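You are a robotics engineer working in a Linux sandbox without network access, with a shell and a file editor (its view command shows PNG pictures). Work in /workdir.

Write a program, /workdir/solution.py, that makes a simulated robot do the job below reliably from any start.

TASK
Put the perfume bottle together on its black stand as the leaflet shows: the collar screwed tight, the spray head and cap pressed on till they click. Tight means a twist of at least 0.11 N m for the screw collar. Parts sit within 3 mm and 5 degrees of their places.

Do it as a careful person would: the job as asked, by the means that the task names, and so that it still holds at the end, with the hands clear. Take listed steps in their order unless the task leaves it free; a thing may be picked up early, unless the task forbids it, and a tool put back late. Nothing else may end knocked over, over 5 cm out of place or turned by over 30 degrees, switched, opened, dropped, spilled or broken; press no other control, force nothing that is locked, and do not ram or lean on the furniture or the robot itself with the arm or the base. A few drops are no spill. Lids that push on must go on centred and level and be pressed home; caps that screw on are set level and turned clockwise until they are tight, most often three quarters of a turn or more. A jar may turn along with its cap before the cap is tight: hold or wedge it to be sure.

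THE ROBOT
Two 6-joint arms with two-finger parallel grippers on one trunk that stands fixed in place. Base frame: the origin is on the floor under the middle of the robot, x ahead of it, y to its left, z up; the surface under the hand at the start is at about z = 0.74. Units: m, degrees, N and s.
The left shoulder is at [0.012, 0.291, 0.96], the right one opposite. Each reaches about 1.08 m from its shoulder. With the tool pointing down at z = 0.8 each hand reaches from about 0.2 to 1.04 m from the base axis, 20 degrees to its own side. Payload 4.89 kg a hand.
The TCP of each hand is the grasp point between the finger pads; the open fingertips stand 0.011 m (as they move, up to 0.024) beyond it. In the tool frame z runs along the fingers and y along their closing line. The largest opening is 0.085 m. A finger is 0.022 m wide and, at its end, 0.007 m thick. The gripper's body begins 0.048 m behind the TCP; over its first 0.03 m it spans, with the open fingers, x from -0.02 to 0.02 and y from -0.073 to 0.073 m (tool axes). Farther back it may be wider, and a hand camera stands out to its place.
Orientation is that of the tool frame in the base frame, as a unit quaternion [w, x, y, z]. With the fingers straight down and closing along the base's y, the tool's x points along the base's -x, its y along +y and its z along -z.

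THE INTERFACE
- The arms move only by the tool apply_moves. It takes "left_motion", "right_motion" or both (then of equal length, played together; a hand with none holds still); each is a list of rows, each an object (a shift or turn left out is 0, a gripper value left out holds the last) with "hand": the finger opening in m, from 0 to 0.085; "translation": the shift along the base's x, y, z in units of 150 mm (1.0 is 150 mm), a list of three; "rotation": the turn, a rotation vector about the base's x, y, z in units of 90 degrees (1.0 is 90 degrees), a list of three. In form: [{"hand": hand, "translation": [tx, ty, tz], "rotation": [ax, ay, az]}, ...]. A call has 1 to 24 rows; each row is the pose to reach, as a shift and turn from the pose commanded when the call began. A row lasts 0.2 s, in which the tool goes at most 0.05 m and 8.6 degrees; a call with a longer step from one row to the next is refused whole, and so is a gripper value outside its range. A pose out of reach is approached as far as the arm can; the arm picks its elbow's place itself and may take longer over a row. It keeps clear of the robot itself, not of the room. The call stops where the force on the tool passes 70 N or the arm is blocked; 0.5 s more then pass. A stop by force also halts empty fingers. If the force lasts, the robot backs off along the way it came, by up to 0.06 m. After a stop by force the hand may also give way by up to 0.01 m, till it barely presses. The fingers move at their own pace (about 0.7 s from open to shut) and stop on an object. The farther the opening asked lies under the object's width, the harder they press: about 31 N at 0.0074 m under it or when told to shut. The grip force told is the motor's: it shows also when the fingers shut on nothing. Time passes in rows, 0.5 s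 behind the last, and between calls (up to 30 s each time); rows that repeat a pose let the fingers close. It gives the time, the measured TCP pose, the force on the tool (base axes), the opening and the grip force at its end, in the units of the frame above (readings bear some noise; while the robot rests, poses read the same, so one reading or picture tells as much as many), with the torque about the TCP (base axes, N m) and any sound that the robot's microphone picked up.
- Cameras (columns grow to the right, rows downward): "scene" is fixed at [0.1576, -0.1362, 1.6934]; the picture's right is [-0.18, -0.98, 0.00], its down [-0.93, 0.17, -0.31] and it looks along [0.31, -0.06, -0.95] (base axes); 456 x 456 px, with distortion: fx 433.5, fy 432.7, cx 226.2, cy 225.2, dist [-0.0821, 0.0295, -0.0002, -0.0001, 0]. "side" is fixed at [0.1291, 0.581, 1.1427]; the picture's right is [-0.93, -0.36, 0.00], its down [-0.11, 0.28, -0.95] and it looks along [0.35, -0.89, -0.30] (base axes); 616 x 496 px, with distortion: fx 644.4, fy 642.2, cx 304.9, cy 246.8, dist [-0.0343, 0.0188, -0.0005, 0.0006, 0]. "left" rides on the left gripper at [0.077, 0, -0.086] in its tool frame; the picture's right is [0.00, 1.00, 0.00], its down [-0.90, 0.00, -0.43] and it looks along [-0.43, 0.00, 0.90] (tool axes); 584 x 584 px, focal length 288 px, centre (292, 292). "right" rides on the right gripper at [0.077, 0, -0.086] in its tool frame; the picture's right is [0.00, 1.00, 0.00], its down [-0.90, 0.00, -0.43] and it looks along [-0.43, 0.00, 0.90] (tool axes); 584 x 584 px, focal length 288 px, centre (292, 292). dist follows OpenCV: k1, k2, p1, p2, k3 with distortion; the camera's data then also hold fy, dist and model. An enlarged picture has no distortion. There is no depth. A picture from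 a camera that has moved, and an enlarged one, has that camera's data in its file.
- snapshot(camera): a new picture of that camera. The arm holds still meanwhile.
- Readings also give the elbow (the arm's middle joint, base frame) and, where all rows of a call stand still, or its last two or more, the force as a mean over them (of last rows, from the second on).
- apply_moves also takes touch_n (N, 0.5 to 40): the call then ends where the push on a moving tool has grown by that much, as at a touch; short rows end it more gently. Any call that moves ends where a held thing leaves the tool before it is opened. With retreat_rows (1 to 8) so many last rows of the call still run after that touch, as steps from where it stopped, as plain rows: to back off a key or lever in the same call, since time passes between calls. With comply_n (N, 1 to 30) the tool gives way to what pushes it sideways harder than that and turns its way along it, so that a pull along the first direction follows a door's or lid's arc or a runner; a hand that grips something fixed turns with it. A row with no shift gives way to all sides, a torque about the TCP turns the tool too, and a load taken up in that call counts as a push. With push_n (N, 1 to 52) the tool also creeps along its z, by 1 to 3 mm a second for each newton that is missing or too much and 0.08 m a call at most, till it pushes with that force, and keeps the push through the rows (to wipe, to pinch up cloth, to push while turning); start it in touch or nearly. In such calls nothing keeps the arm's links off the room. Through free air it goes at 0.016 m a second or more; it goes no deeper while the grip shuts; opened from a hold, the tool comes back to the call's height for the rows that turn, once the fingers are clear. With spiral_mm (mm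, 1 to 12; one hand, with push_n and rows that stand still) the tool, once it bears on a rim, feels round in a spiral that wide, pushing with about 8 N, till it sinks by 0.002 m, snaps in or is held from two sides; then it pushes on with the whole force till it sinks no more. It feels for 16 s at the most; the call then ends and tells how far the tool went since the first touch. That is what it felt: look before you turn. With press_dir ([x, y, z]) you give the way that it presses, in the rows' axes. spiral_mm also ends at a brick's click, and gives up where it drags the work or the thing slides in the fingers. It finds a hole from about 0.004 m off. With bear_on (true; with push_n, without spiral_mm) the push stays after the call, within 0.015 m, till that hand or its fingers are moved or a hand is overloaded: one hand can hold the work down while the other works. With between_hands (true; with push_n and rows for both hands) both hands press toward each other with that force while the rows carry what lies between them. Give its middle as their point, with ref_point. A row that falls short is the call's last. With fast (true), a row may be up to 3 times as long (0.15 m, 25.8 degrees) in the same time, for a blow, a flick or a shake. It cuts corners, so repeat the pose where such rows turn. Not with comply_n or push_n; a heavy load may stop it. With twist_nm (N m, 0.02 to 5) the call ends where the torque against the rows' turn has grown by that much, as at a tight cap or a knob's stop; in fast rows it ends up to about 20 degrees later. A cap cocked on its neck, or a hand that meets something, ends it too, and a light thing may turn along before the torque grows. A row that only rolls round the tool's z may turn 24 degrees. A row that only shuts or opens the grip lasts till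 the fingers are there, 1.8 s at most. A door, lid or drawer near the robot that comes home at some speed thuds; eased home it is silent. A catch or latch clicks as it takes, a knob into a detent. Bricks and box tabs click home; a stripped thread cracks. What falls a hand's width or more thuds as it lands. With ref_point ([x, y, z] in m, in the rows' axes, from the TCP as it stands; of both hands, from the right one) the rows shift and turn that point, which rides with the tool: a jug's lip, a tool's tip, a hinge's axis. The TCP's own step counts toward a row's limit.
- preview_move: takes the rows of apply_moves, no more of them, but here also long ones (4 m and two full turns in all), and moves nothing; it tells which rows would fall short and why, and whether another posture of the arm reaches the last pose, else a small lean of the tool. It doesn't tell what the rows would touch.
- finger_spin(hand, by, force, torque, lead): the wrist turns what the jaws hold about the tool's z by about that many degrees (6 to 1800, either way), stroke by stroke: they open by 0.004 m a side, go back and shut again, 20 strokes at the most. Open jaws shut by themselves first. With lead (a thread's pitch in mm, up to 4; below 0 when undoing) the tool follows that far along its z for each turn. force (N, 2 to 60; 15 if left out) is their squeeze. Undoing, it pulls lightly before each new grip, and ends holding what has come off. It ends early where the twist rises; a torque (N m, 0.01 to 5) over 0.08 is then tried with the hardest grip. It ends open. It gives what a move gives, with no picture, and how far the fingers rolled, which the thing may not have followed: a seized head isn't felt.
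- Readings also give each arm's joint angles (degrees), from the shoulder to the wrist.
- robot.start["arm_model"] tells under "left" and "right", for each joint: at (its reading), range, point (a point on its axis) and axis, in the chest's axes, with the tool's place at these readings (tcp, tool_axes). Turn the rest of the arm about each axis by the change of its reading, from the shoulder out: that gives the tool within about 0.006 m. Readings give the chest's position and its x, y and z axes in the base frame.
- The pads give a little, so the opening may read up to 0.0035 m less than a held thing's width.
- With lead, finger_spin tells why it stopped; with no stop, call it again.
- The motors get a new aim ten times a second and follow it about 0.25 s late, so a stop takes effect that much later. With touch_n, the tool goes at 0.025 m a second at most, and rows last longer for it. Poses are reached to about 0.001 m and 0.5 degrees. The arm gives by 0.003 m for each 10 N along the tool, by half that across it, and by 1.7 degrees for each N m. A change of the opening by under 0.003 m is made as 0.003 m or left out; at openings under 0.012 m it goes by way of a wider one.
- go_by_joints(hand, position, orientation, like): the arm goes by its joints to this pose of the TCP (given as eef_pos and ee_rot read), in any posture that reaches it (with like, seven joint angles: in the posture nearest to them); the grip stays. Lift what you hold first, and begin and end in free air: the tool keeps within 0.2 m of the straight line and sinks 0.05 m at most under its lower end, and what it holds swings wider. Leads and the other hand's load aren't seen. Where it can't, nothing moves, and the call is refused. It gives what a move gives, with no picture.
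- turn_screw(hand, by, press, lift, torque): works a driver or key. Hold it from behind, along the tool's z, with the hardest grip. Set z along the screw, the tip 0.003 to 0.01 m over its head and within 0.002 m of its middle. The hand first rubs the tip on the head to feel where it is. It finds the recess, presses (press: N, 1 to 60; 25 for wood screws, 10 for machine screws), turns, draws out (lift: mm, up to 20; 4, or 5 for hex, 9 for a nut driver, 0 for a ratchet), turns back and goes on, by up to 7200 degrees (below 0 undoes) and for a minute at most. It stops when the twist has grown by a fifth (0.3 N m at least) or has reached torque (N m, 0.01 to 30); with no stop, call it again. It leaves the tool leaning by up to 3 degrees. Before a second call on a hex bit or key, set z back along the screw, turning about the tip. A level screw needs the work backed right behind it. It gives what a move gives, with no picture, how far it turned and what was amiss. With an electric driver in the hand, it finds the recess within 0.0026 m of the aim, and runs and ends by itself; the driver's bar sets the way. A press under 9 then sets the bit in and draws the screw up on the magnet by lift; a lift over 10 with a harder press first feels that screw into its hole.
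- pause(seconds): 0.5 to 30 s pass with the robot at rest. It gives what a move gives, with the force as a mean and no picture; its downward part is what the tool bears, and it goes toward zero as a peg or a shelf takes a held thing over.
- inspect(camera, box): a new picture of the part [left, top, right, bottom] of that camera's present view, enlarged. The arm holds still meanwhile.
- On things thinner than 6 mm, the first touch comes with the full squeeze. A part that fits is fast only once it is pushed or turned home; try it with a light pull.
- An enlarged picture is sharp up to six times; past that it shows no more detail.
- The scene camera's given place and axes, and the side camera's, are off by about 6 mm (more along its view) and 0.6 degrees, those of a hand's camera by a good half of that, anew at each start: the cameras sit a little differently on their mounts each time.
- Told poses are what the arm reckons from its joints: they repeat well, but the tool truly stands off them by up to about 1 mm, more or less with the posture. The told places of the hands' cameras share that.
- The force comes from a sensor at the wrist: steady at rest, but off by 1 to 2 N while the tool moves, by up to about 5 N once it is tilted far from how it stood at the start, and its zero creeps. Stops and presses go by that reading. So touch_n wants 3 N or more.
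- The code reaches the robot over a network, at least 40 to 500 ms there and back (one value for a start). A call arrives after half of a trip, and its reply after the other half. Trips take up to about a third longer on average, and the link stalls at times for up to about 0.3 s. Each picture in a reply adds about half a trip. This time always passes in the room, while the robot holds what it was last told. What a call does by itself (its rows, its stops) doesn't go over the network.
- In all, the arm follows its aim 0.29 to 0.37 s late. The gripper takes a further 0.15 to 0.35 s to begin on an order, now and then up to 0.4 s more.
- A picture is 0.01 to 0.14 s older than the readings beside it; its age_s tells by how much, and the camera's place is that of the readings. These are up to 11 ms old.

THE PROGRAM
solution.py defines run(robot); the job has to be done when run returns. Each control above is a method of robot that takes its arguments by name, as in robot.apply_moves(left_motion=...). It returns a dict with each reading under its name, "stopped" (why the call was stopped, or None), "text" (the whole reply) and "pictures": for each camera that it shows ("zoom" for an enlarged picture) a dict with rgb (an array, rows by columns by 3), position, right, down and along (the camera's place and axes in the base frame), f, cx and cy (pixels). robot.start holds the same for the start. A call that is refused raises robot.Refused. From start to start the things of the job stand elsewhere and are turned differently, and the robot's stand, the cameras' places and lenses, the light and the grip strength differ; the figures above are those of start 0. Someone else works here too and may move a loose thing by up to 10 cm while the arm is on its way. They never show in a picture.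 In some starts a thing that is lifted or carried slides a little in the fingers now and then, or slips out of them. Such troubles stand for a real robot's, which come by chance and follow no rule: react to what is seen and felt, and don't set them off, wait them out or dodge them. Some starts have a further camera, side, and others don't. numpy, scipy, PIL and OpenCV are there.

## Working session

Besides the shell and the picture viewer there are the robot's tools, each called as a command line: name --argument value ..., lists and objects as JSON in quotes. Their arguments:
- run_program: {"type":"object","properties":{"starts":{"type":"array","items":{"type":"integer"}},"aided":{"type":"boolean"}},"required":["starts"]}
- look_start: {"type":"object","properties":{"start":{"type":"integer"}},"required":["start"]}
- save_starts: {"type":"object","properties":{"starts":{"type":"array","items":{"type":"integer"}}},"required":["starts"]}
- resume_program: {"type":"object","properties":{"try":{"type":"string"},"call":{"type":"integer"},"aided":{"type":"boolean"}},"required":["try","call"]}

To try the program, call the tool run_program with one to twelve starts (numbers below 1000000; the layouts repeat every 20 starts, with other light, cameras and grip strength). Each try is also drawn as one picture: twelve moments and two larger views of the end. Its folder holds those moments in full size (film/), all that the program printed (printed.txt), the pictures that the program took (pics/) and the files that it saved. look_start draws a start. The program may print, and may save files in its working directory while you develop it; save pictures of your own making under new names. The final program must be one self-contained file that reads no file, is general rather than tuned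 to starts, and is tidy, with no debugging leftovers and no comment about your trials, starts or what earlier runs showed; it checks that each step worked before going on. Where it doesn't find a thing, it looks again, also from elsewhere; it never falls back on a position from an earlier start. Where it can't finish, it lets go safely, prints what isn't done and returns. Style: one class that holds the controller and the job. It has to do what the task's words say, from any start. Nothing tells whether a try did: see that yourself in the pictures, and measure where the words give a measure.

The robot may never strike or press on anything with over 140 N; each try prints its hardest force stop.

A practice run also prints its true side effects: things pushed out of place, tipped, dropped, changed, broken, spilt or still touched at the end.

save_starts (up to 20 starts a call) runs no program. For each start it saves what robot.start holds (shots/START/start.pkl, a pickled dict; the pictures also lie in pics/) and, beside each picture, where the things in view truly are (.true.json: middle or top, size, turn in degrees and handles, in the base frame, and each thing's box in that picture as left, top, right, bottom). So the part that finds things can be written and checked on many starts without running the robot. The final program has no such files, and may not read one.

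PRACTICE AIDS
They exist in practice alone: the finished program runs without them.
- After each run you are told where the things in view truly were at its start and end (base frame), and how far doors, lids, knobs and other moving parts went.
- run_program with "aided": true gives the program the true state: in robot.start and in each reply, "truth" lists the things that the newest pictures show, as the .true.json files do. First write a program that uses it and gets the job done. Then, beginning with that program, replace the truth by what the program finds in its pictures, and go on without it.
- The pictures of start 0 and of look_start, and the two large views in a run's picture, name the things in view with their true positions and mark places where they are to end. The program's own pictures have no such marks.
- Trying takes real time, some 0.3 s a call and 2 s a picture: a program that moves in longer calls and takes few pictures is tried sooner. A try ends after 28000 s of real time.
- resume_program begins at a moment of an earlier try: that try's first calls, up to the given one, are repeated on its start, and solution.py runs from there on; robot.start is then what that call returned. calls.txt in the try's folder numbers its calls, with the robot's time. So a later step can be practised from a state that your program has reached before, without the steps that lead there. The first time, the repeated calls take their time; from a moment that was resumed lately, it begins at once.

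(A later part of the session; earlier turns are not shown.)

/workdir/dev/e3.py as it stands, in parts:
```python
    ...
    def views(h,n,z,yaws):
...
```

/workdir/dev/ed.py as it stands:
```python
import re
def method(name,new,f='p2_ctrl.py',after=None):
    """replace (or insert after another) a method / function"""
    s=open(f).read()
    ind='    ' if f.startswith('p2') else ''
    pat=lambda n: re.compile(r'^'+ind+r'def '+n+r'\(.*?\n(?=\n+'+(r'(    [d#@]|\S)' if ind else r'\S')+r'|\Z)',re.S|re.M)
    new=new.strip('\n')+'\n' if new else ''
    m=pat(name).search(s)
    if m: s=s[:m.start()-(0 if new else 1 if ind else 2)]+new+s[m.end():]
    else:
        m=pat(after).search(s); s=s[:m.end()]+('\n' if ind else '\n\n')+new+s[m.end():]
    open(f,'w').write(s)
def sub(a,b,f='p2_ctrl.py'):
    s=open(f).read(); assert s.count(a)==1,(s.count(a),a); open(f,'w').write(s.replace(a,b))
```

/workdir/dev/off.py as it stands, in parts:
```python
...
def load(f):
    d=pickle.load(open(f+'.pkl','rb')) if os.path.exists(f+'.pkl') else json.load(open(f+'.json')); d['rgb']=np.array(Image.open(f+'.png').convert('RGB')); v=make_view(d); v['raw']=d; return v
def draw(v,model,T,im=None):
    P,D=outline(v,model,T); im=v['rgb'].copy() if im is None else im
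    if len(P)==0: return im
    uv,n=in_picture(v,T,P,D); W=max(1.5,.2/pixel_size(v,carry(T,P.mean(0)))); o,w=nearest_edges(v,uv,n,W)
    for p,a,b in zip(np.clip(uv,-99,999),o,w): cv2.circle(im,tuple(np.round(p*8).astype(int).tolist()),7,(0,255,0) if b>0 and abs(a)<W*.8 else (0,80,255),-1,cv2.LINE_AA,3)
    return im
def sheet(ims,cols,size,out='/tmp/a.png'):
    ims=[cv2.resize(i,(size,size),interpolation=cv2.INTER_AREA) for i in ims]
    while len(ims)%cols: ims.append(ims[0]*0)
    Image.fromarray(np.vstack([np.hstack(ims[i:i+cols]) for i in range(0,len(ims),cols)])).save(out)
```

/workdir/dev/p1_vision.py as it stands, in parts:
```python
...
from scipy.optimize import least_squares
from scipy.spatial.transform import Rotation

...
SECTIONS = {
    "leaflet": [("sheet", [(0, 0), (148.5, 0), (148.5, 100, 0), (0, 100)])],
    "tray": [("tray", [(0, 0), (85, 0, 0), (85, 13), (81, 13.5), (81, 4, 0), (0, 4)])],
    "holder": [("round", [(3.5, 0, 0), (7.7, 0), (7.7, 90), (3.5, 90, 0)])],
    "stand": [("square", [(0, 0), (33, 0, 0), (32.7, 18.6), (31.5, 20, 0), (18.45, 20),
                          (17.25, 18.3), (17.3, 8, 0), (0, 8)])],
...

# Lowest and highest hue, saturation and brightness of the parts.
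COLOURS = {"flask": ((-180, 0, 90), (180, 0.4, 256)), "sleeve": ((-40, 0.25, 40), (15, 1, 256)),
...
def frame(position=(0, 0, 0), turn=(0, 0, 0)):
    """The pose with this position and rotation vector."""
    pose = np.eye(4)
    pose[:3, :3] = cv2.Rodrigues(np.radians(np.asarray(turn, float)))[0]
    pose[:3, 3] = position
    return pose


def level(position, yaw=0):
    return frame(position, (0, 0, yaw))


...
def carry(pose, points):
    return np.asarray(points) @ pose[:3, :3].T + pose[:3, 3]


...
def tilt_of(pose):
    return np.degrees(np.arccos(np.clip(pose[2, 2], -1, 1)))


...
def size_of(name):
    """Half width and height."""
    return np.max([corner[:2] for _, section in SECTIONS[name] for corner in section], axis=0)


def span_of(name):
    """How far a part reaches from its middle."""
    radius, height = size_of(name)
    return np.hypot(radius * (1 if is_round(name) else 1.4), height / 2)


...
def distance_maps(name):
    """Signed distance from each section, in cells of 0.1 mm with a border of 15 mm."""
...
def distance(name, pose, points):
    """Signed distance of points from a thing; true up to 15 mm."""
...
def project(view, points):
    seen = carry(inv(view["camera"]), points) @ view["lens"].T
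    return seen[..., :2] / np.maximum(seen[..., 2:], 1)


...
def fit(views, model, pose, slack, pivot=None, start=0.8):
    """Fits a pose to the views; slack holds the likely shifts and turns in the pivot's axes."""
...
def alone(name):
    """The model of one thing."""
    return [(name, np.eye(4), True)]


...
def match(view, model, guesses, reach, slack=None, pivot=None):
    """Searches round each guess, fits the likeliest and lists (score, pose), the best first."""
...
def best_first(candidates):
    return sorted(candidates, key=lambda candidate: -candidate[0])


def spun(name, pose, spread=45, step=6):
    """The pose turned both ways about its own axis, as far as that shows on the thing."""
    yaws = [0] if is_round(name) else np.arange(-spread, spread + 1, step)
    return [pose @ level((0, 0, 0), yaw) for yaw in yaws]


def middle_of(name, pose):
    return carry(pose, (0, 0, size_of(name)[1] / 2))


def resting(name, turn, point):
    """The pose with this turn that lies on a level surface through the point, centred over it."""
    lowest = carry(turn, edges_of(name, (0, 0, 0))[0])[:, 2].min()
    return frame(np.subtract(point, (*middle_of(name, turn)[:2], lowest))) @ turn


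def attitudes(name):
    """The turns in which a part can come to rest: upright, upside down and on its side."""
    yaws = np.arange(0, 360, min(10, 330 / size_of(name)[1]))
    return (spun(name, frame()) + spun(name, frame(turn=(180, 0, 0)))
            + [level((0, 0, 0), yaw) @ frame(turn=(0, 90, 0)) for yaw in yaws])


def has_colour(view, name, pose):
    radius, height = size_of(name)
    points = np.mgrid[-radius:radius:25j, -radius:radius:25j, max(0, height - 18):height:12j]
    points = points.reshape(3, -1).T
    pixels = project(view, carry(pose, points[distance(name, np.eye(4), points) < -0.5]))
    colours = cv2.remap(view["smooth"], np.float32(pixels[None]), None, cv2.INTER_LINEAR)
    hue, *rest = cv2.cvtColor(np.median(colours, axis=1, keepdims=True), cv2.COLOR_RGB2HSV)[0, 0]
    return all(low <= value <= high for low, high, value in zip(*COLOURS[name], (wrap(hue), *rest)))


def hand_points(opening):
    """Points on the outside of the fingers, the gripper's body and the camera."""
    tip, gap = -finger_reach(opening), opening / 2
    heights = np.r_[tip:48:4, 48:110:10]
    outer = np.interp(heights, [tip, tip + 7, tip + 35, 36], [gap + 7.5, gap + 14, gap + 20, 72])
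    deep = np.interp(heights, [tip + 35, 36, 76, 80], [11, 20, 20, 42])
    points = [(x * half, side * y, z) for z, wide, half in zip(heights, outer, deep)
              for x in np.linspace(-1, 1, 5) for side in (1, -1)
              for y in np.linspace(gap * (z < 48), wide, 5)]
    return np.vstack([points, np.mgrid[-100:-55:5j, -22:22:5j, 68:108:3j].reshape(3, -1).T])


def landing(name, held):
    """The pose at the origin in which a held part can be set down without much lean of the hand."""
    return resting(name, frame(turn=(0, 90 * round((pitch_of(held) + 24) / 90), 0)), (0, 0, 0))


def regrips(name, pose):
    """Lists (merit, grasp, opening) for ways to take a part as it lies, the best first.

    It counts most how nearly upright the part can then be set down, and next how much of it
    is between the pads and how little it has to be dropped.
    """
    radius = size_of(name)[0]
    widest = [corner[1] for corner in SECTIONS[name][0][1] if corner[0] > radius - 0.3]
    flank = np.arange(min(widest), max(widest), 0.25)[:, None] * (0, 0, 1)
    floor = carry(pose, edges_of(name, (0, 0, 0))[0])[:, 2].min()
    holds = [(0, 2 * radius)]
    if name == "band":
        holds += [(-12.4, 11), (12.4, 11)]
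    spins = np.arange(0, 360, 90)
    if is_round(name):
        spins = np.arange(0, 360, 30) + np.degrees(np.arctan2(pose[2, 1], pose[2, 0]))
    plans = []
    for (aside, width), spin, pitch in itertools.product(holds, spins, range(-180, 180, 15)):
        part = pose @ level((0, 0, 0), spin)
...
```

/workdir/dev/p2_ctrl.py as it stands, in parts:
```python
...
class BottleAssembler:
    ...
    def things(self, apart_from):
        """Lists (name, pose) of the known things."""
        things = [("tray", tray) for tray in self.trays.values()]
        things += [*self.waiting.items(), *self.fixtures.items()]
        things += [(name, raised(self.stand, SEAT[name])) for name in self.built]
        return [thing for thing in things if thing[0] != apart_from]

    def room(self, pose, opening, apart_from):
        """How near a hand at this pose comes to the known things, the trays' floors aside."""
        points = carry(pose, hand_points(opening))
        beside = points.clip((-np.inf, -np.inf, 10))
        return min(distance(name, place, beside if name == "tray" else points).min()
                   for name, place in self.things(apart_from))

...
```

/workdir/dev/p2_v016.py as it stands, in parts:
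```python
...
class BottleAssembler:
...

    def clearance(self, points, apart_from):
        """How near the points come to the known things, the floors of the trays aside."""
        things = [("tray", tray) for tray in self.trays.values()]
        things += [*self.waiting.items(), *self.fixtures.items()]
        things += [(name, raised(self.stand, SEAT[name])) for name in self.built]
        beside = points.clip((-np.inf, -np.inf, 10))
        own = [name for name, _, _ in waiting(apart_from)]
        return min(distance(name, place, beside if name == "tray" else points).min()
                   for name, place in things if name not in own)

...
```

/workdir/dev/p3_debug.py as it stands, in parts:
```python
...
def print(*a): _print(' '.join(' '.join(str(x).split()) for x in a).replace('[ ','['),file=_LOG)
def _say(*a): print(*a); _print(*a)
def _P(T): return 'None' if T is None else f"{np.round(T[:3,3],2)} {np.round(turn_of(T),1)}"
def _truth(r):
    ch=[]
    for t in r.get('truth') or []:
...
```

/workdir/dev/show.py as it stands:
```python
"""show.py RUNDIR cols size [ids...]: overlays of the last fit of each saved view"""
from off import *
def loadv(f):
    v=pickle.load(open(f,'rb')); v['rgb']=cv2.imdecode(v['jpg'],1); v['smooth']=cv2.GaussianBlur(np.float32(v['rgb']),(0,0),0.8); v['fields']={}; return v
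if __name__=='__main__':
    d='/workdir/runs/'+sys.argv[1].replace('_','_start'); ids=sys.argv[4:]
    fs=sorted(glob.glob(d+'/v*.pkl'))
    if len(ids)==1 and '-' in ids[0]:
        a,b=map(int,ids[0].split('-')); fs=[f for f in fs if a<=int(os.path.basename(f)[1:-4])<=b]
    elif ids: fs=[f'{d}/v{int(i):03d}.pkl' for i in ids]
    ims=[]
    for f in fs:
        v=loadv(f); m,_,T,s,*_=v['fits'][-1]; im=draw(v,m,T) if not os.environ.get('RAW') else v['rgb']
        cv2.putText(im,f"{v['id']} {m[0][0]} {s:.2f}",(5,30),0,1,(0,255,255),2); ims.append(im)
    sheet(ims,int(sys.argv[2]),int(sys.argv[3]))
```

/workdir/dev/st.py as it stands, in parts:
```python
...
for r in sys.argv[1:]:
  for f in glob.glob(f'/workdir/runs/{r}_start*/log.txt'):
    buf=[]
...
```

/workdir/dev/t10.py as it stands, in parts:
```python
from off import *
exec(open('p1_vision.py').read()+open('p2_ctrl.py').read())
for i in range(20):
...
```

```bash
cd /workdir/dev && grep -E "^(SKIP|EXAM|Stopped|Traceback)|out of reach|passed its" /workdir/runs/018_start*/log.txt | sed 's/.workdir.runs.018_start//;s/.log.txt//' | cut -c1-230; grep -h "MOUNT 5" /workdir/runs/018_start*/log.txt | awk '{print $NF}' | xargs
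```

```text
1:EXAM seal 53 (534, 9, 13, 24, -30, 180)
1:EXAM pump 77 (545, -39, -2, 36, -4, 99)
1:EXAM sleeve 102 (589, 89, 4, 47, -8, 90)
1:EXAM flask 127 (610, -34, 0, 58, 98, 76)
1:EXAM head 153 (481, -256, 2, 18, -62, 90)
1:EXAM band 180 (368, -558, -2, 18, 9, 164)
1:SKIP collar gone
1:EXAM cap 221 (566, -371, 4, 44, -87, 0)
1:EXAM plate 246 (562, -285, 11, 22, -87, 0)
15:EXAM seal 60 (587, 13, 139, 158, -26, 54)
15:EXAM pump 84 (586, 121, 10, 112, -81, 0)
15:EXAM sleeve 109 (659, 23, 0, 43, -152, 90)
15:EXAM flask 134 (536, 94, 1, 54, 101, 100)
15:EXAM head 160 (509, -235, 4, 17, -112, 0)
15:EXAM band 187 (602, -348, 0, 8, 98, 179)
15:EXAM collar 212 (529, -184, 4, 23, -88, 0)
15:EXAM cap 237 (614, -279, 4, 44, -88, 0)
15:EXAM plate 262 (611, -194, 11, 22, -88, 0)
2:EXAM seal 53 (543, 148, -1, 23, -70, 61)
2:EXAM pump 77 (617, 112, 0, 36, -169, 100)
2:EXAM sleeve 102 (597, 54, 0, 43, -82, 90)
2:EXAM flask 127 (622, 227, 4, 38, 166, 90)
2:EXAM head 153 (605, -90, 2, 18, 62, 90)
2:EXAM band 180 (574, -96, 1, 31, -93, 147)
2:SKIP collar gone
2:EXAM cap 221 (601, -115, -3, 51, -13, 81)
2:EXAM plate 246 (591, -73, 13, 32, -147, 8)
4:EXAM seal 60 (505, 165, 1, 23, 107, 90)
4:EXAM pump 84 (554, 105, 0, 26, -65, 93)
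4:EXAM sleeve 109 (572, 116, 4, 64, 47, 107)
4:EXAM flask 134 (495, 217, 4, 56, 8, 79)
4:EXAM head 160 (509, -137, 0, 13, 120, 0)
4:EXAM band 185 (516, -202, -2, 42, -138, 53)
4:SKIP collar gone
4:EXAM cap 230 (524, -320, -2, 44, 87, 90)
4:EXAM plate 255 (569, -193, 4, 23, 177, 7)
6:EXAM seal 53 (497, 223, 1, 21, -2, 61)
6:EXAM sleeve 93 (481, 229, 4, 59, -3, 90)
6:EXAM flask 118 (578, 153, 0, 34, -142, 90)
6:EXAM head 144 (491, 25, -2, 14, -61, 90)
6:EXAM band 171 (432, 52, 0, 7, 66, 180)
6:EXAM collar 196 (521, -130, 4, 23, -129, 0)
6:EXAM cap 221 (558, -160, 4, 44, -161, 0)
6:EXAM plate 246 (646, -50, 0, 11, 177, 180)
9:EXAM seal 53 (490, 138, 4, 15, -8, 0)
9:EXAM pump 77 (521, 130, -4, 22, 96, 86)
9:EXAM sleeve 102 (537, 366, 0, 60, 6, 0)
9:EXAM flask 127 (525, 226, 4, 38, -25, 90)
9:EXAM head 153 (451, -118, 2, 18, 2, 90)
9:EXAM band 185 (538, -59, 0, 7, 15, 0)
9:SKIP collar gone
9:EXAM plate 242 (532, -27, 0, 22, -135, 167)
0.7 0.72 0.76 0.7 0.69 0.66 0.65 0.69 0.69 0.71 0.64 0.69
```

View /workdir/runs/018_start1/film.png

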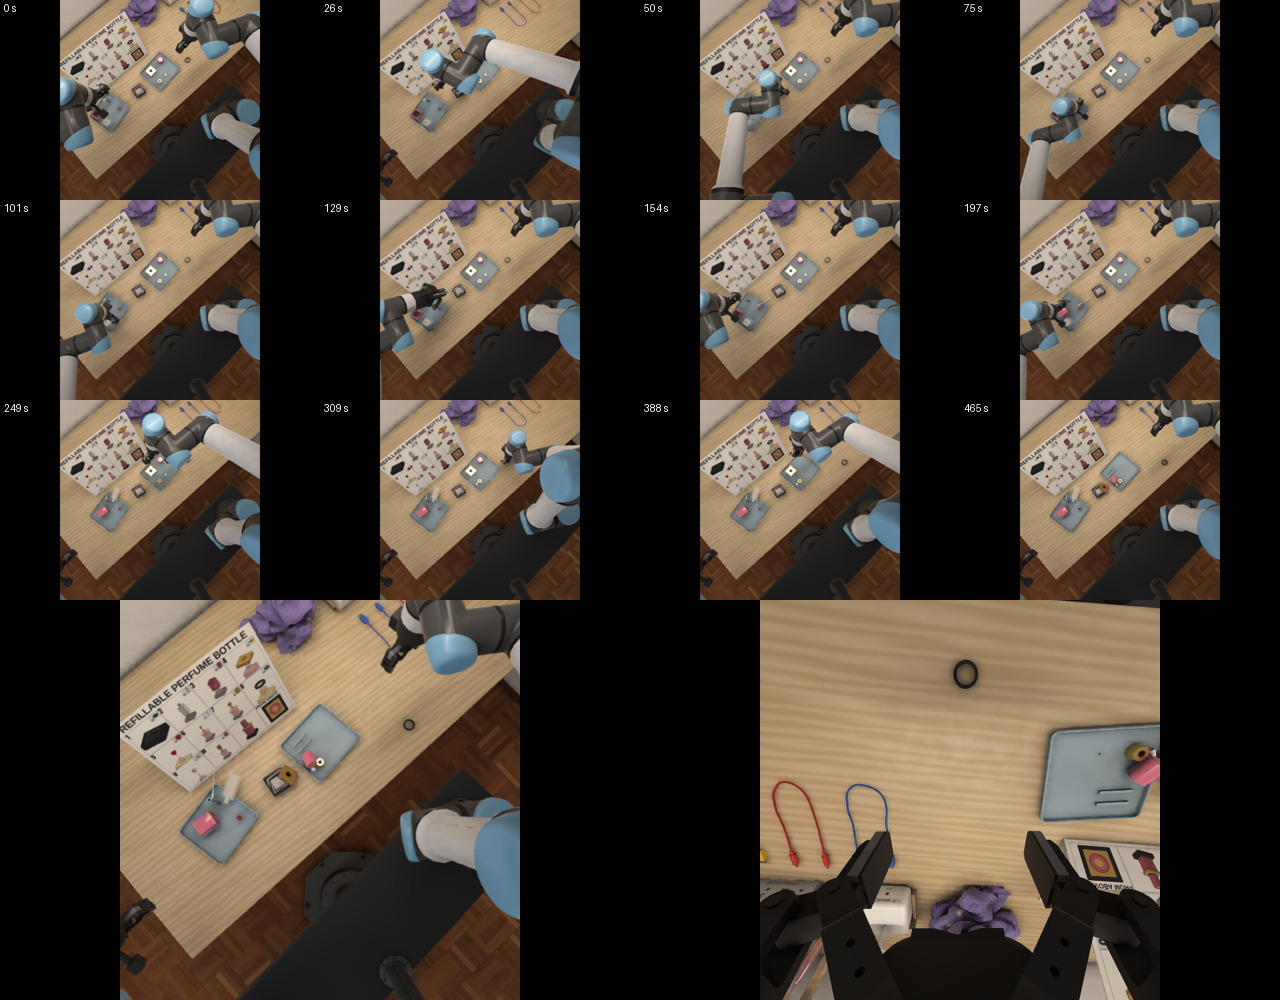

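```bash
cd /workdir/dev && ./lg 018_2 180 198 150
```

```text
#180 inspect right 
>> examine band 0.00 mid[0. 0. 3.5] tilt 0 
EXAM band 180 (574, -96, 1, 31, -93, 147)
#181 ap r n4 t324.3 [565.4 -96.1 219.6] [0.1 0.1 -0. ] F [0.1, 0.3, -0.4] Mz 0.02 o 85.3 0  
TRUE collar(560,-121,4,23,-88,0)
#182 ap r n5 t326.0 [634. -168.7 219.8] [0.1 0.1 -0. ] F [-0.5, -0.2, -0.3] Mz 0.02 o 85.3 0  
#183 inspect right 
 match tray 1 0.73 [603.79 -169.11 -0. ] [-0. 0. -88.2]
 match plate 1 0.66 [642.18 -129.85 11. ] [0. 0. 3.7]
 match collar 1 0.69 [560.26 -120.79 4. ] [-0. 0. -0.]
 match cap 1 0.83 [645.2 -215.83 4. ] [-0. 0. -0.]
#184 ap r n7 t330.1 [560.2 -120.5 62.6] [0.1 -0. 1.7] F [0.3, 0.3, -0.1] Mz 0.03 o 85.3 0  
#185 inspect right 
 match collar 1 0.73 [560.48 -120.57 4. ] [-0. 0. -0.]
 match collar 1 0.68 [560.23 -120.82 4. ] [-0. 0. -0.]
>> find collar [560.48 -120.57 4. ] [-0. 0. -0.] true (560, -121, 4, 23, -88, 0)
#186 ap r n3 t332.5 [560.2 -120.6 52.9] [0.1 -0. 1.7] F [-0.1, 0.2, 0.0] Mz 0.03 o 34.8 0  
#187 ap r n1 t334.2 [560.8 -120.3 34. ] [0.1 -0. 1.7] F [-0.1, 0.0, 0.0] Mz 0.01 o 34.8 0 touch_n=5 stopped in row 1 (right hand): TOUCH
TRUE band(579,-97,4,11,-90,180)
>> take collar False 
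#188 ap r n1 t335.5 [560.8 -120.3 34. ] [0.1 -0. 1.7] F [-0.5, 0.0, -1.0] Mz 0.02 o 43.5 0  
>> pick collar False 
#189 ap r n6 t337.4 [560.4 -120.6 220.2] [0.1 -0. 1.7] F [-0.7, 0.2, -1.0] Mz 0.02 o 43.5 0  
#190 ap r n4 t338.9 [634.2 -169.4 219.5] [0.1 -0. 0.1] F [0.1, 0.0, -0.5] Mz 0.01 o 84.8 0  
#191 inspect right 
 match tray 1 0.73 [603.81 -168.89 -0. ] [-0. 0. -88.2]
 match plate 1 0.66 [642.17 -129.41 11. ] [0. 0. 3.3]
 match collar 1 0.68 [560.16 -120.82 4. ] [-0. -0. -0.]
 match cap 1 0.82 [645.25 -215.5 4. ] [-0. 0. -0.]
#192 ap r n7 t343.0 [560. -120.9 62.7] [0.2 -0. 1.7] F [-0.5, 0.1, 0.0] Mz 0.03 o 84.8 0  
#193 inspect right 
 match collar 1 0.71 [560.59 -120.99 4. ] [-0. 0. -0.]
 match collar 1 0.68 [560.17 -120.81 4. ] [-0. 0. -0.]
>> find collar [560.59 -120.99 4. ] [-0. 0. -0.] true (560, -121, 4, 23, -88, 0)
#194 ap r n3 t345.4 [560.7 -120.5 53. ] [-0.2 -0.1 1.7] F [-0.1, -0.1, 0.1] Mz 0.02 o 34.8 0  
#195 ap r n1 t347.2 [560.7 -120.6 34.1] [-0.1 -0.1 1.7] F [0.2, -0.2, 0.6] Mz 0.0 o 34.8 0 touch_n=5 stopped in row 1 (right hand): TOUCH
>> take collar False 
#196 ap r n1 t348.5 [560.7 -120.6 34.1] [-0.1 -0.1 1.7] F [0.0, -0.2, 0.0] Mz 0.01 o 43.5 0  
>> pick collar False 
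SKIP collar gone
#197 ap r n6 t350.4 [560.4 -120.7 219.7] [-0.1 -0.1 1.7] F [0.0, 0.4, 0.1] Mz 0.02 o 44.0 0  
TRUE cap(645,-216,4,44,-88,0)
#198 ap r n4 t351.9 [633.5 -169.3 219.8] [-0.1 0. 0.1] F [-0.4, -0.1, -0.2] Mz 0.01 o 85.3 0  
```

```bash
cd /workdir/dev && cat > /tmp/e.py <<'EOF'
from ed import *
method('attitudes','''
def attitudes(name):
    """Turns that cover all the ways a part can lie."""
    step = 5 if name == "pump" else 10
    return [turn for tilt in range(0, 181, step)
            for yaw in np.linspace(0, 360, 2 + int(360 * np.sin(np.radians(tilt)) / step))[1:]
            for turn in spun(name, level((0, 0, 0), yaw) @ frame(turn=(0, tilt, 0)), 40, 10)]


def identify(views, name, point):
    """The (score, pose) for how a part lies near the point that best suits all the views."""
    guesses = [resting(name, turn, point) for turn in attitudes(name)]
    reach, model = span_of(name) / 2 + 15, alone(name)
    found = [pose for view in views
             for _, pose in match(view, model, guesses, reach, (3, 3, 1, 5, 5, 5))]
    return best_first(fit(views, model, pose, (4, 4, 4, 8, 8, 8), frame(point), reach / 10)
                      for pose in found)[0]


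def oddities(view, things, spot, size):
    """Points round the spot with sharp edges that no known thing explains, the plainest first."""
    slopes = [cv2.Scharr(view["smooth"], -1, *order) for order in ((1, 0), (0, 1))]
    sharp = norm(np.concatenate(slopes, axis=2), axis=2) > 1.8 * (view["smooth"].mean(2) + 30)
    rows, columns = np.nonzero(sharp)
    eye, axes = view["camera"][:3, 3], view["camera"][:3, :3]
    rays = np.c_[columns, rows, np.ones(len(rows))] @ (axes @ inv(view["lens"])).T
    rays = eye + rays[:, None] / rays[:, None, 2:] * (np.arange(9, 140, 4) - eye[2])[:, None]
    rays = rays[abs(rays[:, 0] - spot).max(1) < 135]
    for name, pose in things:
        rays = rays[distance(name, pose, rays).min(1) > 4.5]
    points, found = rays[:, 0], []
    while len(points):
        counts = KDTree(points).query_ball_point(points, size + 3, return_length=True)
        if counts.max() < 4 * size:
            break
        near = norm(points - points[counts.argmax()], axis=1) < 1.2 * size + 5
        found.append(points[near].mean(0))
        points = points[~near]
    return found
''','p1_vision.py')
sub('from scipy.spatial.transform','from scipy.spatial import KDTree\nfrom scipy.spatial.transform','p1_vision.py')
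EOF
PYTHONPATH=. python /tmp/e.py
cat > ds.py <<'EOF'
from show import *
import re
def samples(runs=('018',)):
    for r in runs:
      for d in sorted(glob.glob(f'/workdir/runs/{r}_start*')):
        s=d.split('start')[1]
        if r=='018' and s=='15': continue
        ids=sorted(int(os.path.basename(f)[1:-4]) for f in glob.glob(d+'/v*.pkl'))
        for l in open(d+'/log.txt'):
            w=l.split()
            if l.startswith('OVER'): o=int(w[2])
            if l.startswith('EXAM'):
                if (r,s,w[1]) in (('018','1','cap'),('018','1','plate')): continue
                t=eval(l[l.index('('):]); e=[i for i in ids if o<i<=int(w[2])]
                yield s,w[1],t,f'{d}/v{o:03d}.pkl',[f'{d}/v{i:03d}.pkl' for i in e]
EOF
cat > t17.py <<'EOF'
from ds import *
ims=[]
for s,name,t,o,e in samples():
    v=loadv(o); spot=v['asked'][0][0]; t0=time.time(); F=oddities(v,v['things'],spot,span_of(name))
    d=[round(norm(p[:2]-t[:2])) for p in F]
    print(s,name,t[-1],'dist from spot',round(abs(spot[:2]-t[:2]).max()),d[:7],round(time.time()-t0,1))
    im=v['rgb'].copy()
    for k,p in enumerate(F[:5]): cv2.putText(im,str(k),tuple(project(v,p).astype(int).tolist()),0,1,(0,255,0),2)
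    cv2.putText(im,f'{s} {name}',(5,30),0,1,(0,255,255),2); ims.append(im)
sheet(ims[:20],5,300)
EOF
python t17.py
```

```text
1 seal 180 dist from spot 4 [2, 119, 119, 138, 115, 126, 91] 0.2
1 pump 99 dist from spot 41 [25, 109, 198] 0.2
1 sleeve 90 dist from spot 24 [106, 6, 97] 0.3
1 flask 76 dist from spot 83 [85, 84, 153, 15] 0.2
1 head 90 dist from spot 29 [3, 159, 116, 141, 66, 112, 124] 0.2
1 band 164 dist from spot 115 [8, 310, 256, 328, 159, 284, 251] 0.1
2 seal 61 dist from spot 21 [33, 3, 132, 109, 129, 145, 69] 0.1
2 pump 100 dist from spot 31 [105, 11, 125, 92, 122, 182] 0.4
2 sleeve 90 dist from spot 112 [10, 195, 131, 80, 125, 250, 128] 0.4
2 flask 90 dist from spot 54 [86, 125, 8] 0.1
2 head 90 dist from spot 32 [2, 29, 136, 122, 112, 116, 71] 0.2
2 band 147 dist from spot 7 [11, 31, 38, 143, 99, 50, 57] 0.3
2 cap 81 dist from spot 45 [18, 164, 166, 27, 70, 56, 101] 0.3
2 plate 8 dist from spot 9 [52, 25, 116, 152, 129, 104, 28] 0.5
4 seal 90 dist from spot 65 [50, 3, 160] 0.1
4 pump 93 dist from spot 26 [23] 0.2
4 sleeve 107 dist from spot 52 [6, 81, 189] 0.2
4 flask 79 dist from spot 47 [129, 8] 0.2
4 head 0 dist from spot 63 [4, 99, 186, 129, 175, 167, 138] 0.3
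4 band 53 dist from spot 13 [8, 50, 62, 127, 126, 89, 114] 0.2
4 cap 90 dist from spot 162 [123, 124, 179, 116, 86, 174, 130] 0.2
4 plate 7 dist from spot 12 [7, 124, 60, 58] 0.3
6 seal 61 dist from spot 73 [1, 67, 135, 129, 112, 163, 124] 0.3
6 sleeve 90 dist from spot 61 [16, 141, 41, 121, 41] 0.3
6 flask 90 dist from spot 84 [135, 33, 127, 105] 0.3
6 head 90 dist from spot 41 [3, 106, 68, 152, 115, 128, 114] 0.2
6 band 180 dist from spot 125 [13, 154, 69, 194, 162, 111, 276] 0.2
6 collar 0 dist from spot 43 [189, 3, 155, 78, 94, 112, 159] 0.2
6 cap 0 dist from spot 21 [8, 52, 110, 45, 106] 0.1
6 plate 180 dist from spot 92 [132, 5, 158, 155, 87] 0.4
9 seal 0 dist from spot 18 [4, 24, 66, 76, 65, 104, 121] 0.3
9 pump 86 dist from spot 29 [11, 126, 147] 0.4
9 sleeve 0 dist from spot 161 [238, 214, 30, 284] 0.3
9 flask 90 dist from spot 33 [92, 14, 174] 0.2
9 head 90 dist from spot 30 [1, 77, 127, 170, 150, 66, 103] 0.1
9 band 0 dist from spot 102 [4, 102, 56, 68, 227, 186, 160] 0.2
9 plate 167 dist from spot 62 [6, 135, 120] 0.4
```

View /tmp/a.png

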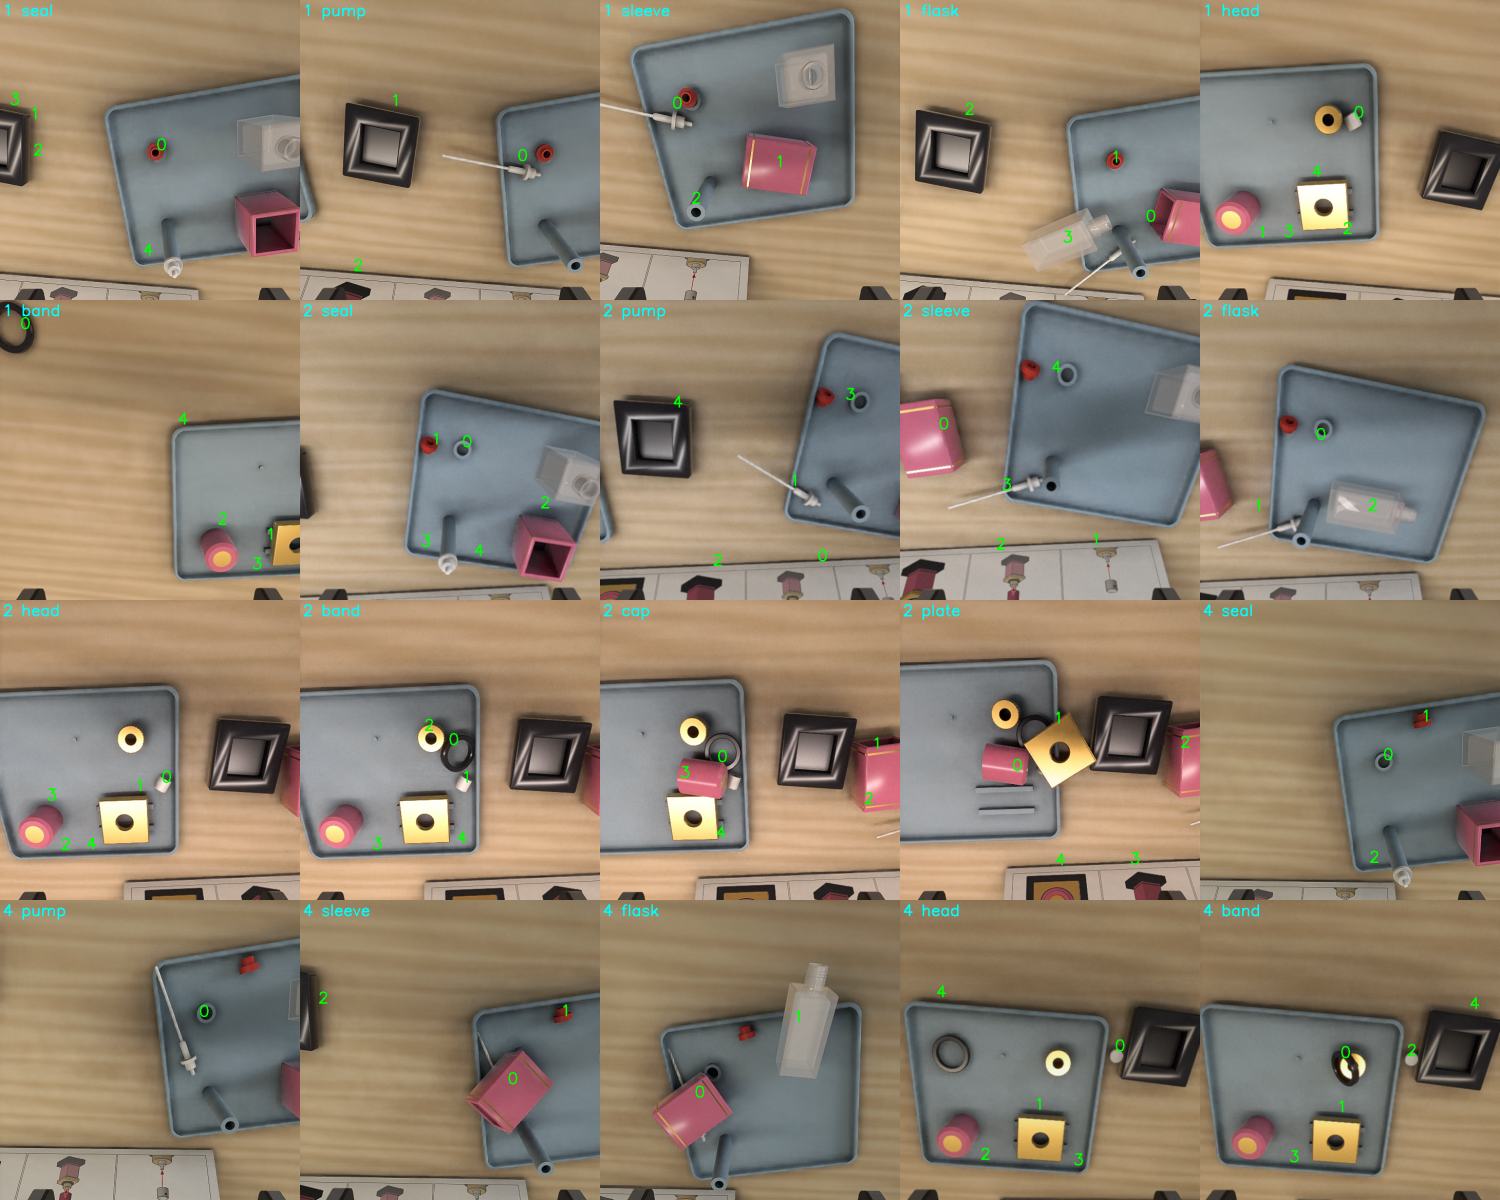

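```bash
cd /workdir/dev && cat > /tmp/e.py <<'EOF'
from ed import *
method('clearance','''
def clearance(name, pose, points):
    """Distance of points from a thing, the floor of a tray aside."""
    return distance(name, pose, points.clip((-np.inf, -np.inf, 10)) if name == "tray" else points)
''','p1_vision.py',after='distance')
sub('np.arange(9, 140, 4)','np.arange(1, 140, 4)','p1_vision.py')
sub('rays[distance(name, pose, rays)','rays[clearance(name, pose, rays)','p1_vision.py')
sub('points, found = rays[:, 0], []','points, found = rays[:, 2], []','p1_vision.py')
method('room','''
    def room(self, pose, opening, apart_from):
        """How near a hand at this pose comes to the known things."""
        points = carry(pose, hand_points(opening))
        return min(clearance(*thing, points).min() for thing in self.things(apart_from))
''')
EOF
PYTHONPATH=. python /tmp/e.py
cat > t18.py <<'EOF'
from ds import *
from multiprocessing import Pool
def one(x):
    s,name,t,o,e=x; cv2.setNumThreads(1)
    V=[loadv(f) for f in e]; v=loadv(o); F=oddities(v,v['things'],v['asked'][0][0],span_of(name)); p=V[0]['asked'][0][0]-(0,0,10)
    q=min(F,key=lambda q:norm(q[:2]-t[:2])) if F else p
    if norm(q[:2]-t[:2])<35: p=np.r_[q[:2],p[2]]
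    t0=time.time(); sc,P=identify(V,name,p); m=middle_of(name,P)
    txt=f"{s} {name} true tilt {t[-1]} z {(t[2]+t[3])/2} | {sc:.2f} tilt {tilt_of(P):.0f} err {(m-(*t[:2],(t[2]+t[3])/2)).round()} {time.time()-t0:.0f}s"
    im=draw(V[0],alone(name),P); cv2.putText(im,f'{s} {name} {sc:.2f}',(5,40),0,1.4,(0,255,255),3)
    return txt,im,P
if __name__=='__main__':
    S=[x for x in samples() if len(sys.argv)<2 or x[1] in sys.argv[1:] or x[0]+x[1] in sys.argv[1:]]
    with Pool(2) as p: R=p.map(one,S,1)
    for r in R: print(r[0])
    pickle.dump((S,R),open('/tmp/t18.pkl','wb'))
    n=len(R); sheet([r[1] for r in R],8 if n>20 else 4,200 if n>20 else 380)
EOF
OMP_NUM_THREADS=1 OPENBLAS_NUM_THREADS=1 timeout 570 python t18.py
```

```text
1 seal true tilt 180 z 18.5 | 0.36 tilt 177 err [ 0.  4. -8.] 6s
1 pump true tilt 99 z 17.0 | 0.38 tilt 103 err [ 1.  4. -2.] 25s
1 sleeve true tilt 90 z 25.5 | 0.56 tilt 89 err [-0. -0.  0.] 54s
1 flask true tilt 76 z 29.0 | 0.57 tilt 76 err [ 0.  0. -0.] 59s
1 head true tilt 90 z 10.0 | 0.65 tilt 90 err [0. 0. 0.] 5s
1 band true tilt 164 z 8.0 | 0.43 tilt 0 err [-2. -3. -4.] 8s
2 seal true tilt 61 z 11.0 | 0.51 tilt 61 err [ 0. -0.  0.] 6s
2 pump true tilt 100 z 18.0 | 0.38 tilt 99 err [ 1.  3. -5.] 24s
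2 sleeve true tilt 90 z 21.5 | 0.39 tilt 87 err [-0.  0.  0.] 55s
2 flask true tilt 90 z 21.0 | 0.54 tilt 90 err [-1.  0.  0.] 64s
2 head true tilt 90 z 10.0 | 0.41 tilt 96 err [-0. -0.  1.] 6s
2 band true tilt 147 z 16.0 | 0.65 tilt 33 err [ 0.  0. -0.] 8s
2 cap true tilt 81 z 24.0 | 0.52 tilt 81 err [ 0. -0. -1.] 7s
2 plate true tilt 8 z 22.5 | 0.43 tilt 8 err [ 2. -0. -4.] 70s
4 seal true tilt 90 z 12.0 | 0.68 tilt 90 err [-0. -0.  0.] 7s
4 pump true tilt 93 z 13.0 | 0.71 tilt 92 err [-0. -0.  0.] 26s
4 sleeve true tilt 107 z 34.0 | 0.45 tilt 74 err [ 1.  1. -0.] 53s
4 flask true tilt 79 z 30.0 | 0.57 tilt 101 err [16. -2. -3.] 56s
4 head true tilt 0 z 6.5 | 0.49 tilt 3 err [-0.  0.  0.] 5s
4 band true tilt 53 z 20.0 | 0.57 tilt 54 err [ 0.  1. -0.] 7s
4 cap true tilt 90 z 21.0 | 0.55 tilt 90 err [0. 0. 0.] 7s
4 plate true tilt 7 z 13.5 | 0.57 tilt 6 err [-0.  1. -0.] 61s
6 seal true tilt 61 z 11.0 | 0.71 tilt 61 err [-0.  1. -0.] 6s
6 sleeve true tilt 90 z 31.5 | 0.58 tilt 90 err [-1.  1. -0.] 51s
6 flask true tilt 90 z 17.0 | 0.65 tilt 90 err [-0.  1. -0.] 55s
6 head true tilt 90 z 6.0 | 0.70 tilt 90 err [-0. -1.  1.] 5s
6 band true tilt 180 z 3.5 | 0.73 tilt 0 err [ 0. -0.  0.] 8s
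6 collar true tilt 0 z 13.5 | 0.69 tilt 1 err [-0. -0.  0.] 7s
6 cap true tilt 0 z 24.0 | 0.72 tilt 0 err [ 0. -1. -0.] 7s
6 plate true tilt 180 z 5.5 | 0.61 tilt 180 err [-0.  0. -0.] 64s
9 seal true tilt 0 z 9.5 | 0.65 tilt 0 err [-1. -1.  0.] 6s
9 pump true tilt 86 z 9.0 | 0.32 tilt 144 err [-30. -15.  38.] 24s
9 sleeve true tilt 0 z 30.0 | 0.69 tilt 180 err [-0. -1.  1.] 54s
9 flask true tilt 90 z 21.0 | 0.66 tilt 90 err [-0. -0.  0.] 58s
9 head true tilt 90 z 10.0 | 0.50 tilt 91 err [-0. -0.  1.] 5s
9 band true tilt 0 z 3.5 | 0.60 tilt 1 err [-0.  0.  0.] 8s
9 plate true tilt 167 z 11.0 | 0.59 tilt 168 err [-0.  1. -0.] 66s
```

View /tmp/a.png

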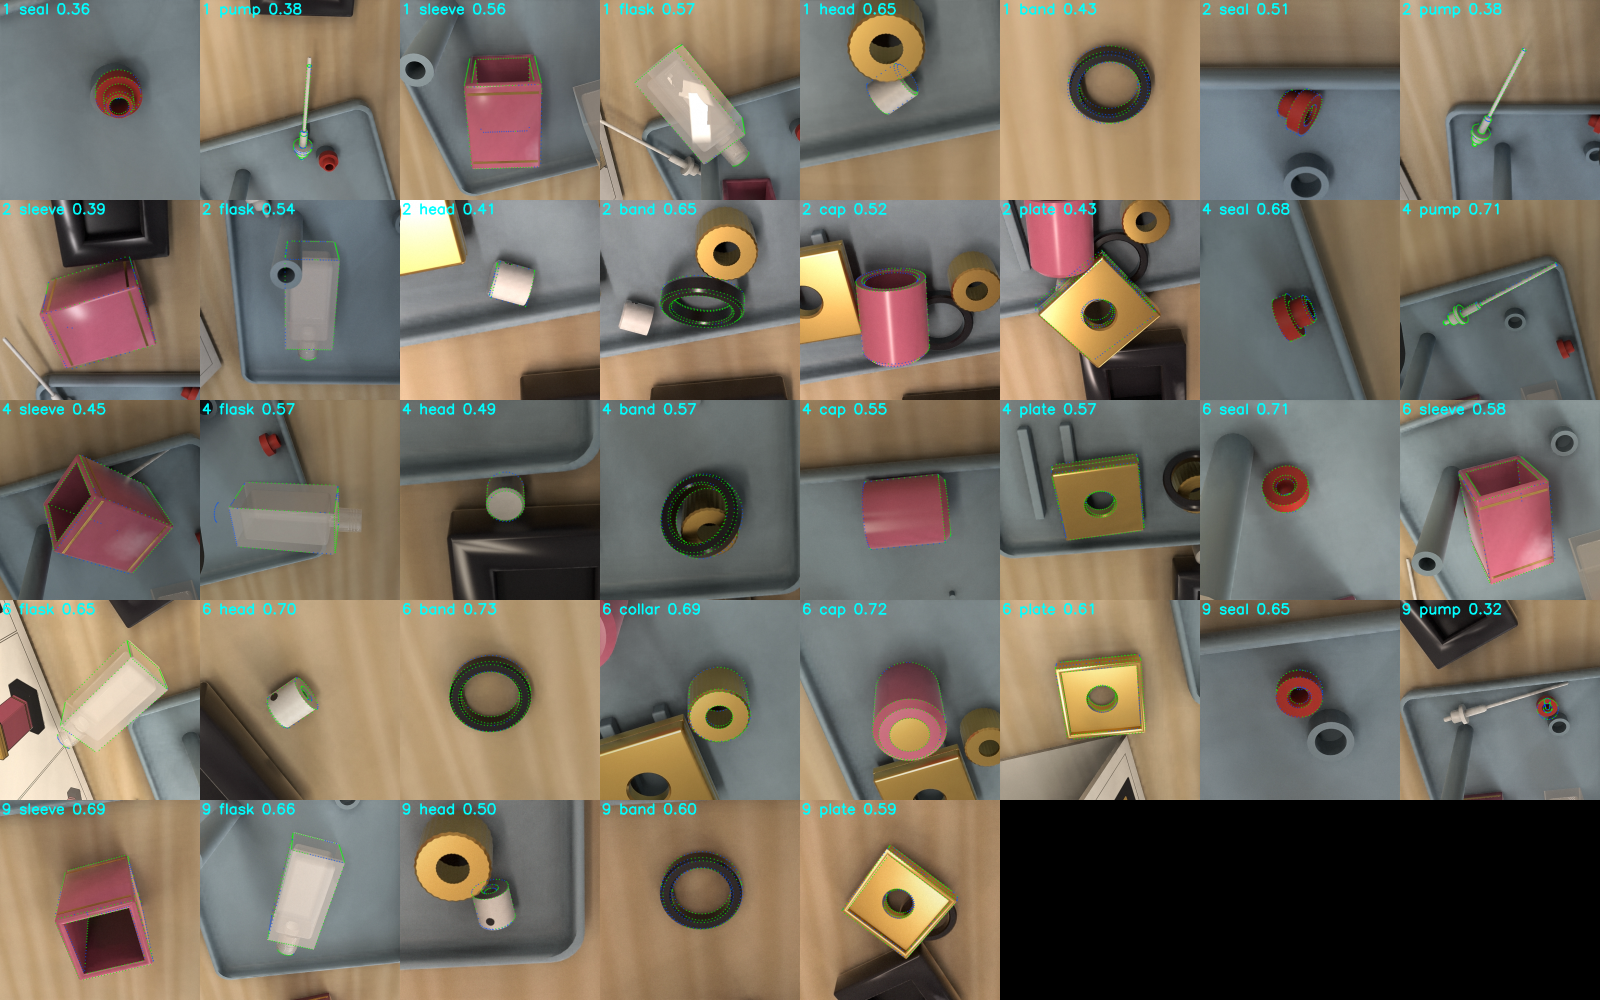

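```bash
cd /workdir/dev && cat > /tmp/e.py <<'EOF'
from ed import *
method('attitudes','''
def attitudes(name):
    """Turns that cover the ways in which a part can come to lie."""
    tilts = range(60, 121, 5) if name == "pump" else range(0, 91 if name in REVERSIBLE else 181, 10)
    return [turn for tilt in tilts
            for yaw in np.linspace(0, 360, 2 + int(360 * np.sin(np.radians(tilt)) / tilts.step))[1:]
            for turn in spun(name, level((0, 0, 0), yaw) @ frame(turn=(0, tilt, 0)), 40, 10)]
''','p1_vision.py')
method('identify','''
def identify(views, name, point):
    """The (score, pose) for how a part lies near the point that best suits all the views."""
    model, reach = alone(name), span_of(name) / 2 + 15

    def best_fit(poses):
        return best_first(fit(views, model, pose, (4, 4, 4, 8, 8, 8), frame(point), reach / 10)
                          for pose in poses)[0]

    guesses = [resting(name, turn, point) for turn in attitudes(name)]
    score, pose = best_fit(pose for view in views
                           for _, pose in match(view, model, guesses, reach, (3, 3, 1, 5, 5, 5)))
    # It may be propped up on something, and its two ends look much alike.
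    rays = [view["camera"][:3, 3] - point for view in views]
    lifts = [frame()] + [frame(ray / norm(ray) * nearer) for ray in rays for nearer in (4, 9, 15)]
    reverse = frame(2 * flank_of(name).mean(0), (180, 0, 0))
    for _ in range(3):
        score, pose = best_fit([lift @ pose @ end for lift in lifts for end in (frame(), reverse)])
    if name in REVERSIBLE and tilt_of(pose) > 90:
        pose = pose @ reverse
    return score * any(has_colour(view, name, pose) for view in views), pose
''','p1_vision.py')
method('flank_of','''
def flank_of(name):
    """Points 0.25 mm apart on the stretch of a part's axis where it is widest."""
    heights = [corner[1] for corner in SECTIONS[name][0][1] if corner[0] > size_of(name)[0] - 0.3]
    return np.arange(min(heights), max(heights) + 0.1, 0.25)[:, None] * (0, 0, 1)
''','p1_vision.py',after='span_of')
sub('''    radius = size_of(name)[0]
    widest = [corner[1] for corner in SECTIONS[name][0][1] if corner[0] > radius - 0.3]
    flank = np.arange(min(widest), max(widest), 0.25)[:, None] * (0, 0, 1)
''','''    flank = flank_of(name)
''','p1_vision.py')
sub('holds = [(0, 2 * radius)]','holds = [(0, 2 * size_of(name)[0])]','p1_vision.py')
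sub('''# Lowest and highest hue''','''# Parts that are the same either way up.
REVERSIBLE = ("sleeve", "band")

# Lowest and highest hue''','p1_vision.py')
EOF
PYTHONPATH=. python /tmp/e.py
cat > /tmp/b.py <<'EOF'
from ds import *
import p1_vision as pv
S,R=pickle.load(open('/tmp/t18.pkl','rb'))
old=list(SECTIONS['band'])
new=[("round", [(12.95, 0.8), (13.75, 0), (16.85, 0), (17.85, 1), (17.85, 6), (16.85, 7), (13.75, 7), (12.95, 6.2)])]
for x,r in zip(S,R):
    if x[1]!='band': continue
    V=[loadv(f) for f in x[4]]; o=[]
    for m in (old,new):
        SECTIONS['band']=m; distance_maps.cache_clear(); o.append(round(fit(V,alone('band'),r[2],(2,2,2,3,3,3))[0],3))
    print(x[0],x[2][-1],o)
for f in sorted(glob.glob('/workdir/runs/016_start1[23]/v2*.pkl')):
    v=loadv(f); m,_,T,s=v['fits'][-1]
    if m[0][0]=='band' and v['hand'][2,3]<200:
        o=[]
        for q in (old,new):
            SECTIONS['band']=q; distance_maps.cache_clear(); s,P=fit([v],m,T,(1,1,.3,.5,.5,1)); o.append((round(s,3),(P-T)[:3,3].round(2).tolist()))
        print(f[-12:],*o)
EOF
PYTHONPATH=. python /tmp/b.py | sed 's/np.float64//g'
OMP_NUM_THREADS=1 OPENBLAS_NUM_THREADS=1 timeout 550 python t18.py seal pump head 4flask 2sleeve 4sleeve 2plate cap
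```

```text
1 seal true tilt 180 z 18.5 | 0.61 tilt 180 err [-0.  0. -0.] 9s
1 pump true tilt 99 z 17.0 | 0.73 tilt 99 err [-0. -0.  0.] 19s
1 head true tilt 90 z 10.0 | 0.65 tilt 90 err [0. 0. 0.] 7s
2 seal true tilt 61 z 11.0 | 0.51 tilt 61 err [ 0. -0.  0.] 10s
2 pump true tilt 100 z 18.0 | 0.55 tilt 100 err [ 0. -0.  0.] 19s
2 sleeve true tilt 90 z 21.5 | 0.39 tilt 88 err [-0.  0.  0.] 35s
2 head true tilt 90 z 10.0 | 0.59 tilt 90 err [ 0. -0. -0.] 7s
2 cap true tilt 81 z 24.0 | 0.56 tilt 80 err [ 0.  0. -0.] 10s
2 plate true tilt 8 z 22.5 | 0.60 tilt 7 err [ 0. -0. -1.] 73s
4 seal true tilt 90 z 12.0 | 0.68 tilt 90 err [-0. -0.  0.] 8s
4 pump true tilt 93 z 13.0 | 0.71 tilt 92 err [-0. -0.  0.] 17s
4 sleeve true tilt 107 z 34.0 | 0.45 tilt 73 err [ 1.  1. -0.] 34s
4 flask true tilt 79 z 30.0 | 0.57 tilt 101 err [16. -2. -3.] 62s
4 head true tilt 0 z 6.5 | 0.48 tilt 2 err [-0.  0.  0.] 7s
4 cap true tilt 90 z 21.0 | 0.55 tilt 90 err [0. 0. 0.] 10s
6 seal true tilt 61 z 11.0 | 0.71 tilt 61 err [-0.  1. -0.] 9s
6 head true tilt 90 z 6.0 | 0.70 tilt 90 err [-0. -1.  1.] 7s
6 cap true tilt 0 z 24.0 | 0.71 tilt 0 err [ 0. -1. -0.] 10s
9 seal true tilt 0 z 9.5 | 0.64 tilt 0 err [-1. -1.  0.] 8s
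9 pump true tilt 86 z 9.0 | 0.67 tilt 85 err [-1. -1.  1.] 17s
9 head true tilt 90 z 10.0 | 0.58 tilt 89 err [-0.  0.  0.] 6sTraceback (most recent call last):
  File "/tmp/b.py", line 1, in <module>
    from ds import *
  File "/workdir/dev/ds.py", line 1, in <module>
    from show import *
  File "/workdir/dev/show.py", line 2, in <module>
    from off import *
  File "/workdir/dev/off.py", line 3, in <module>
    from p1_vision import *
  File "/workdir/dev/p1_vision.py", line 12, in <module>
    import cv2
ModuleNotFoundError: No module named 'cv2'
```

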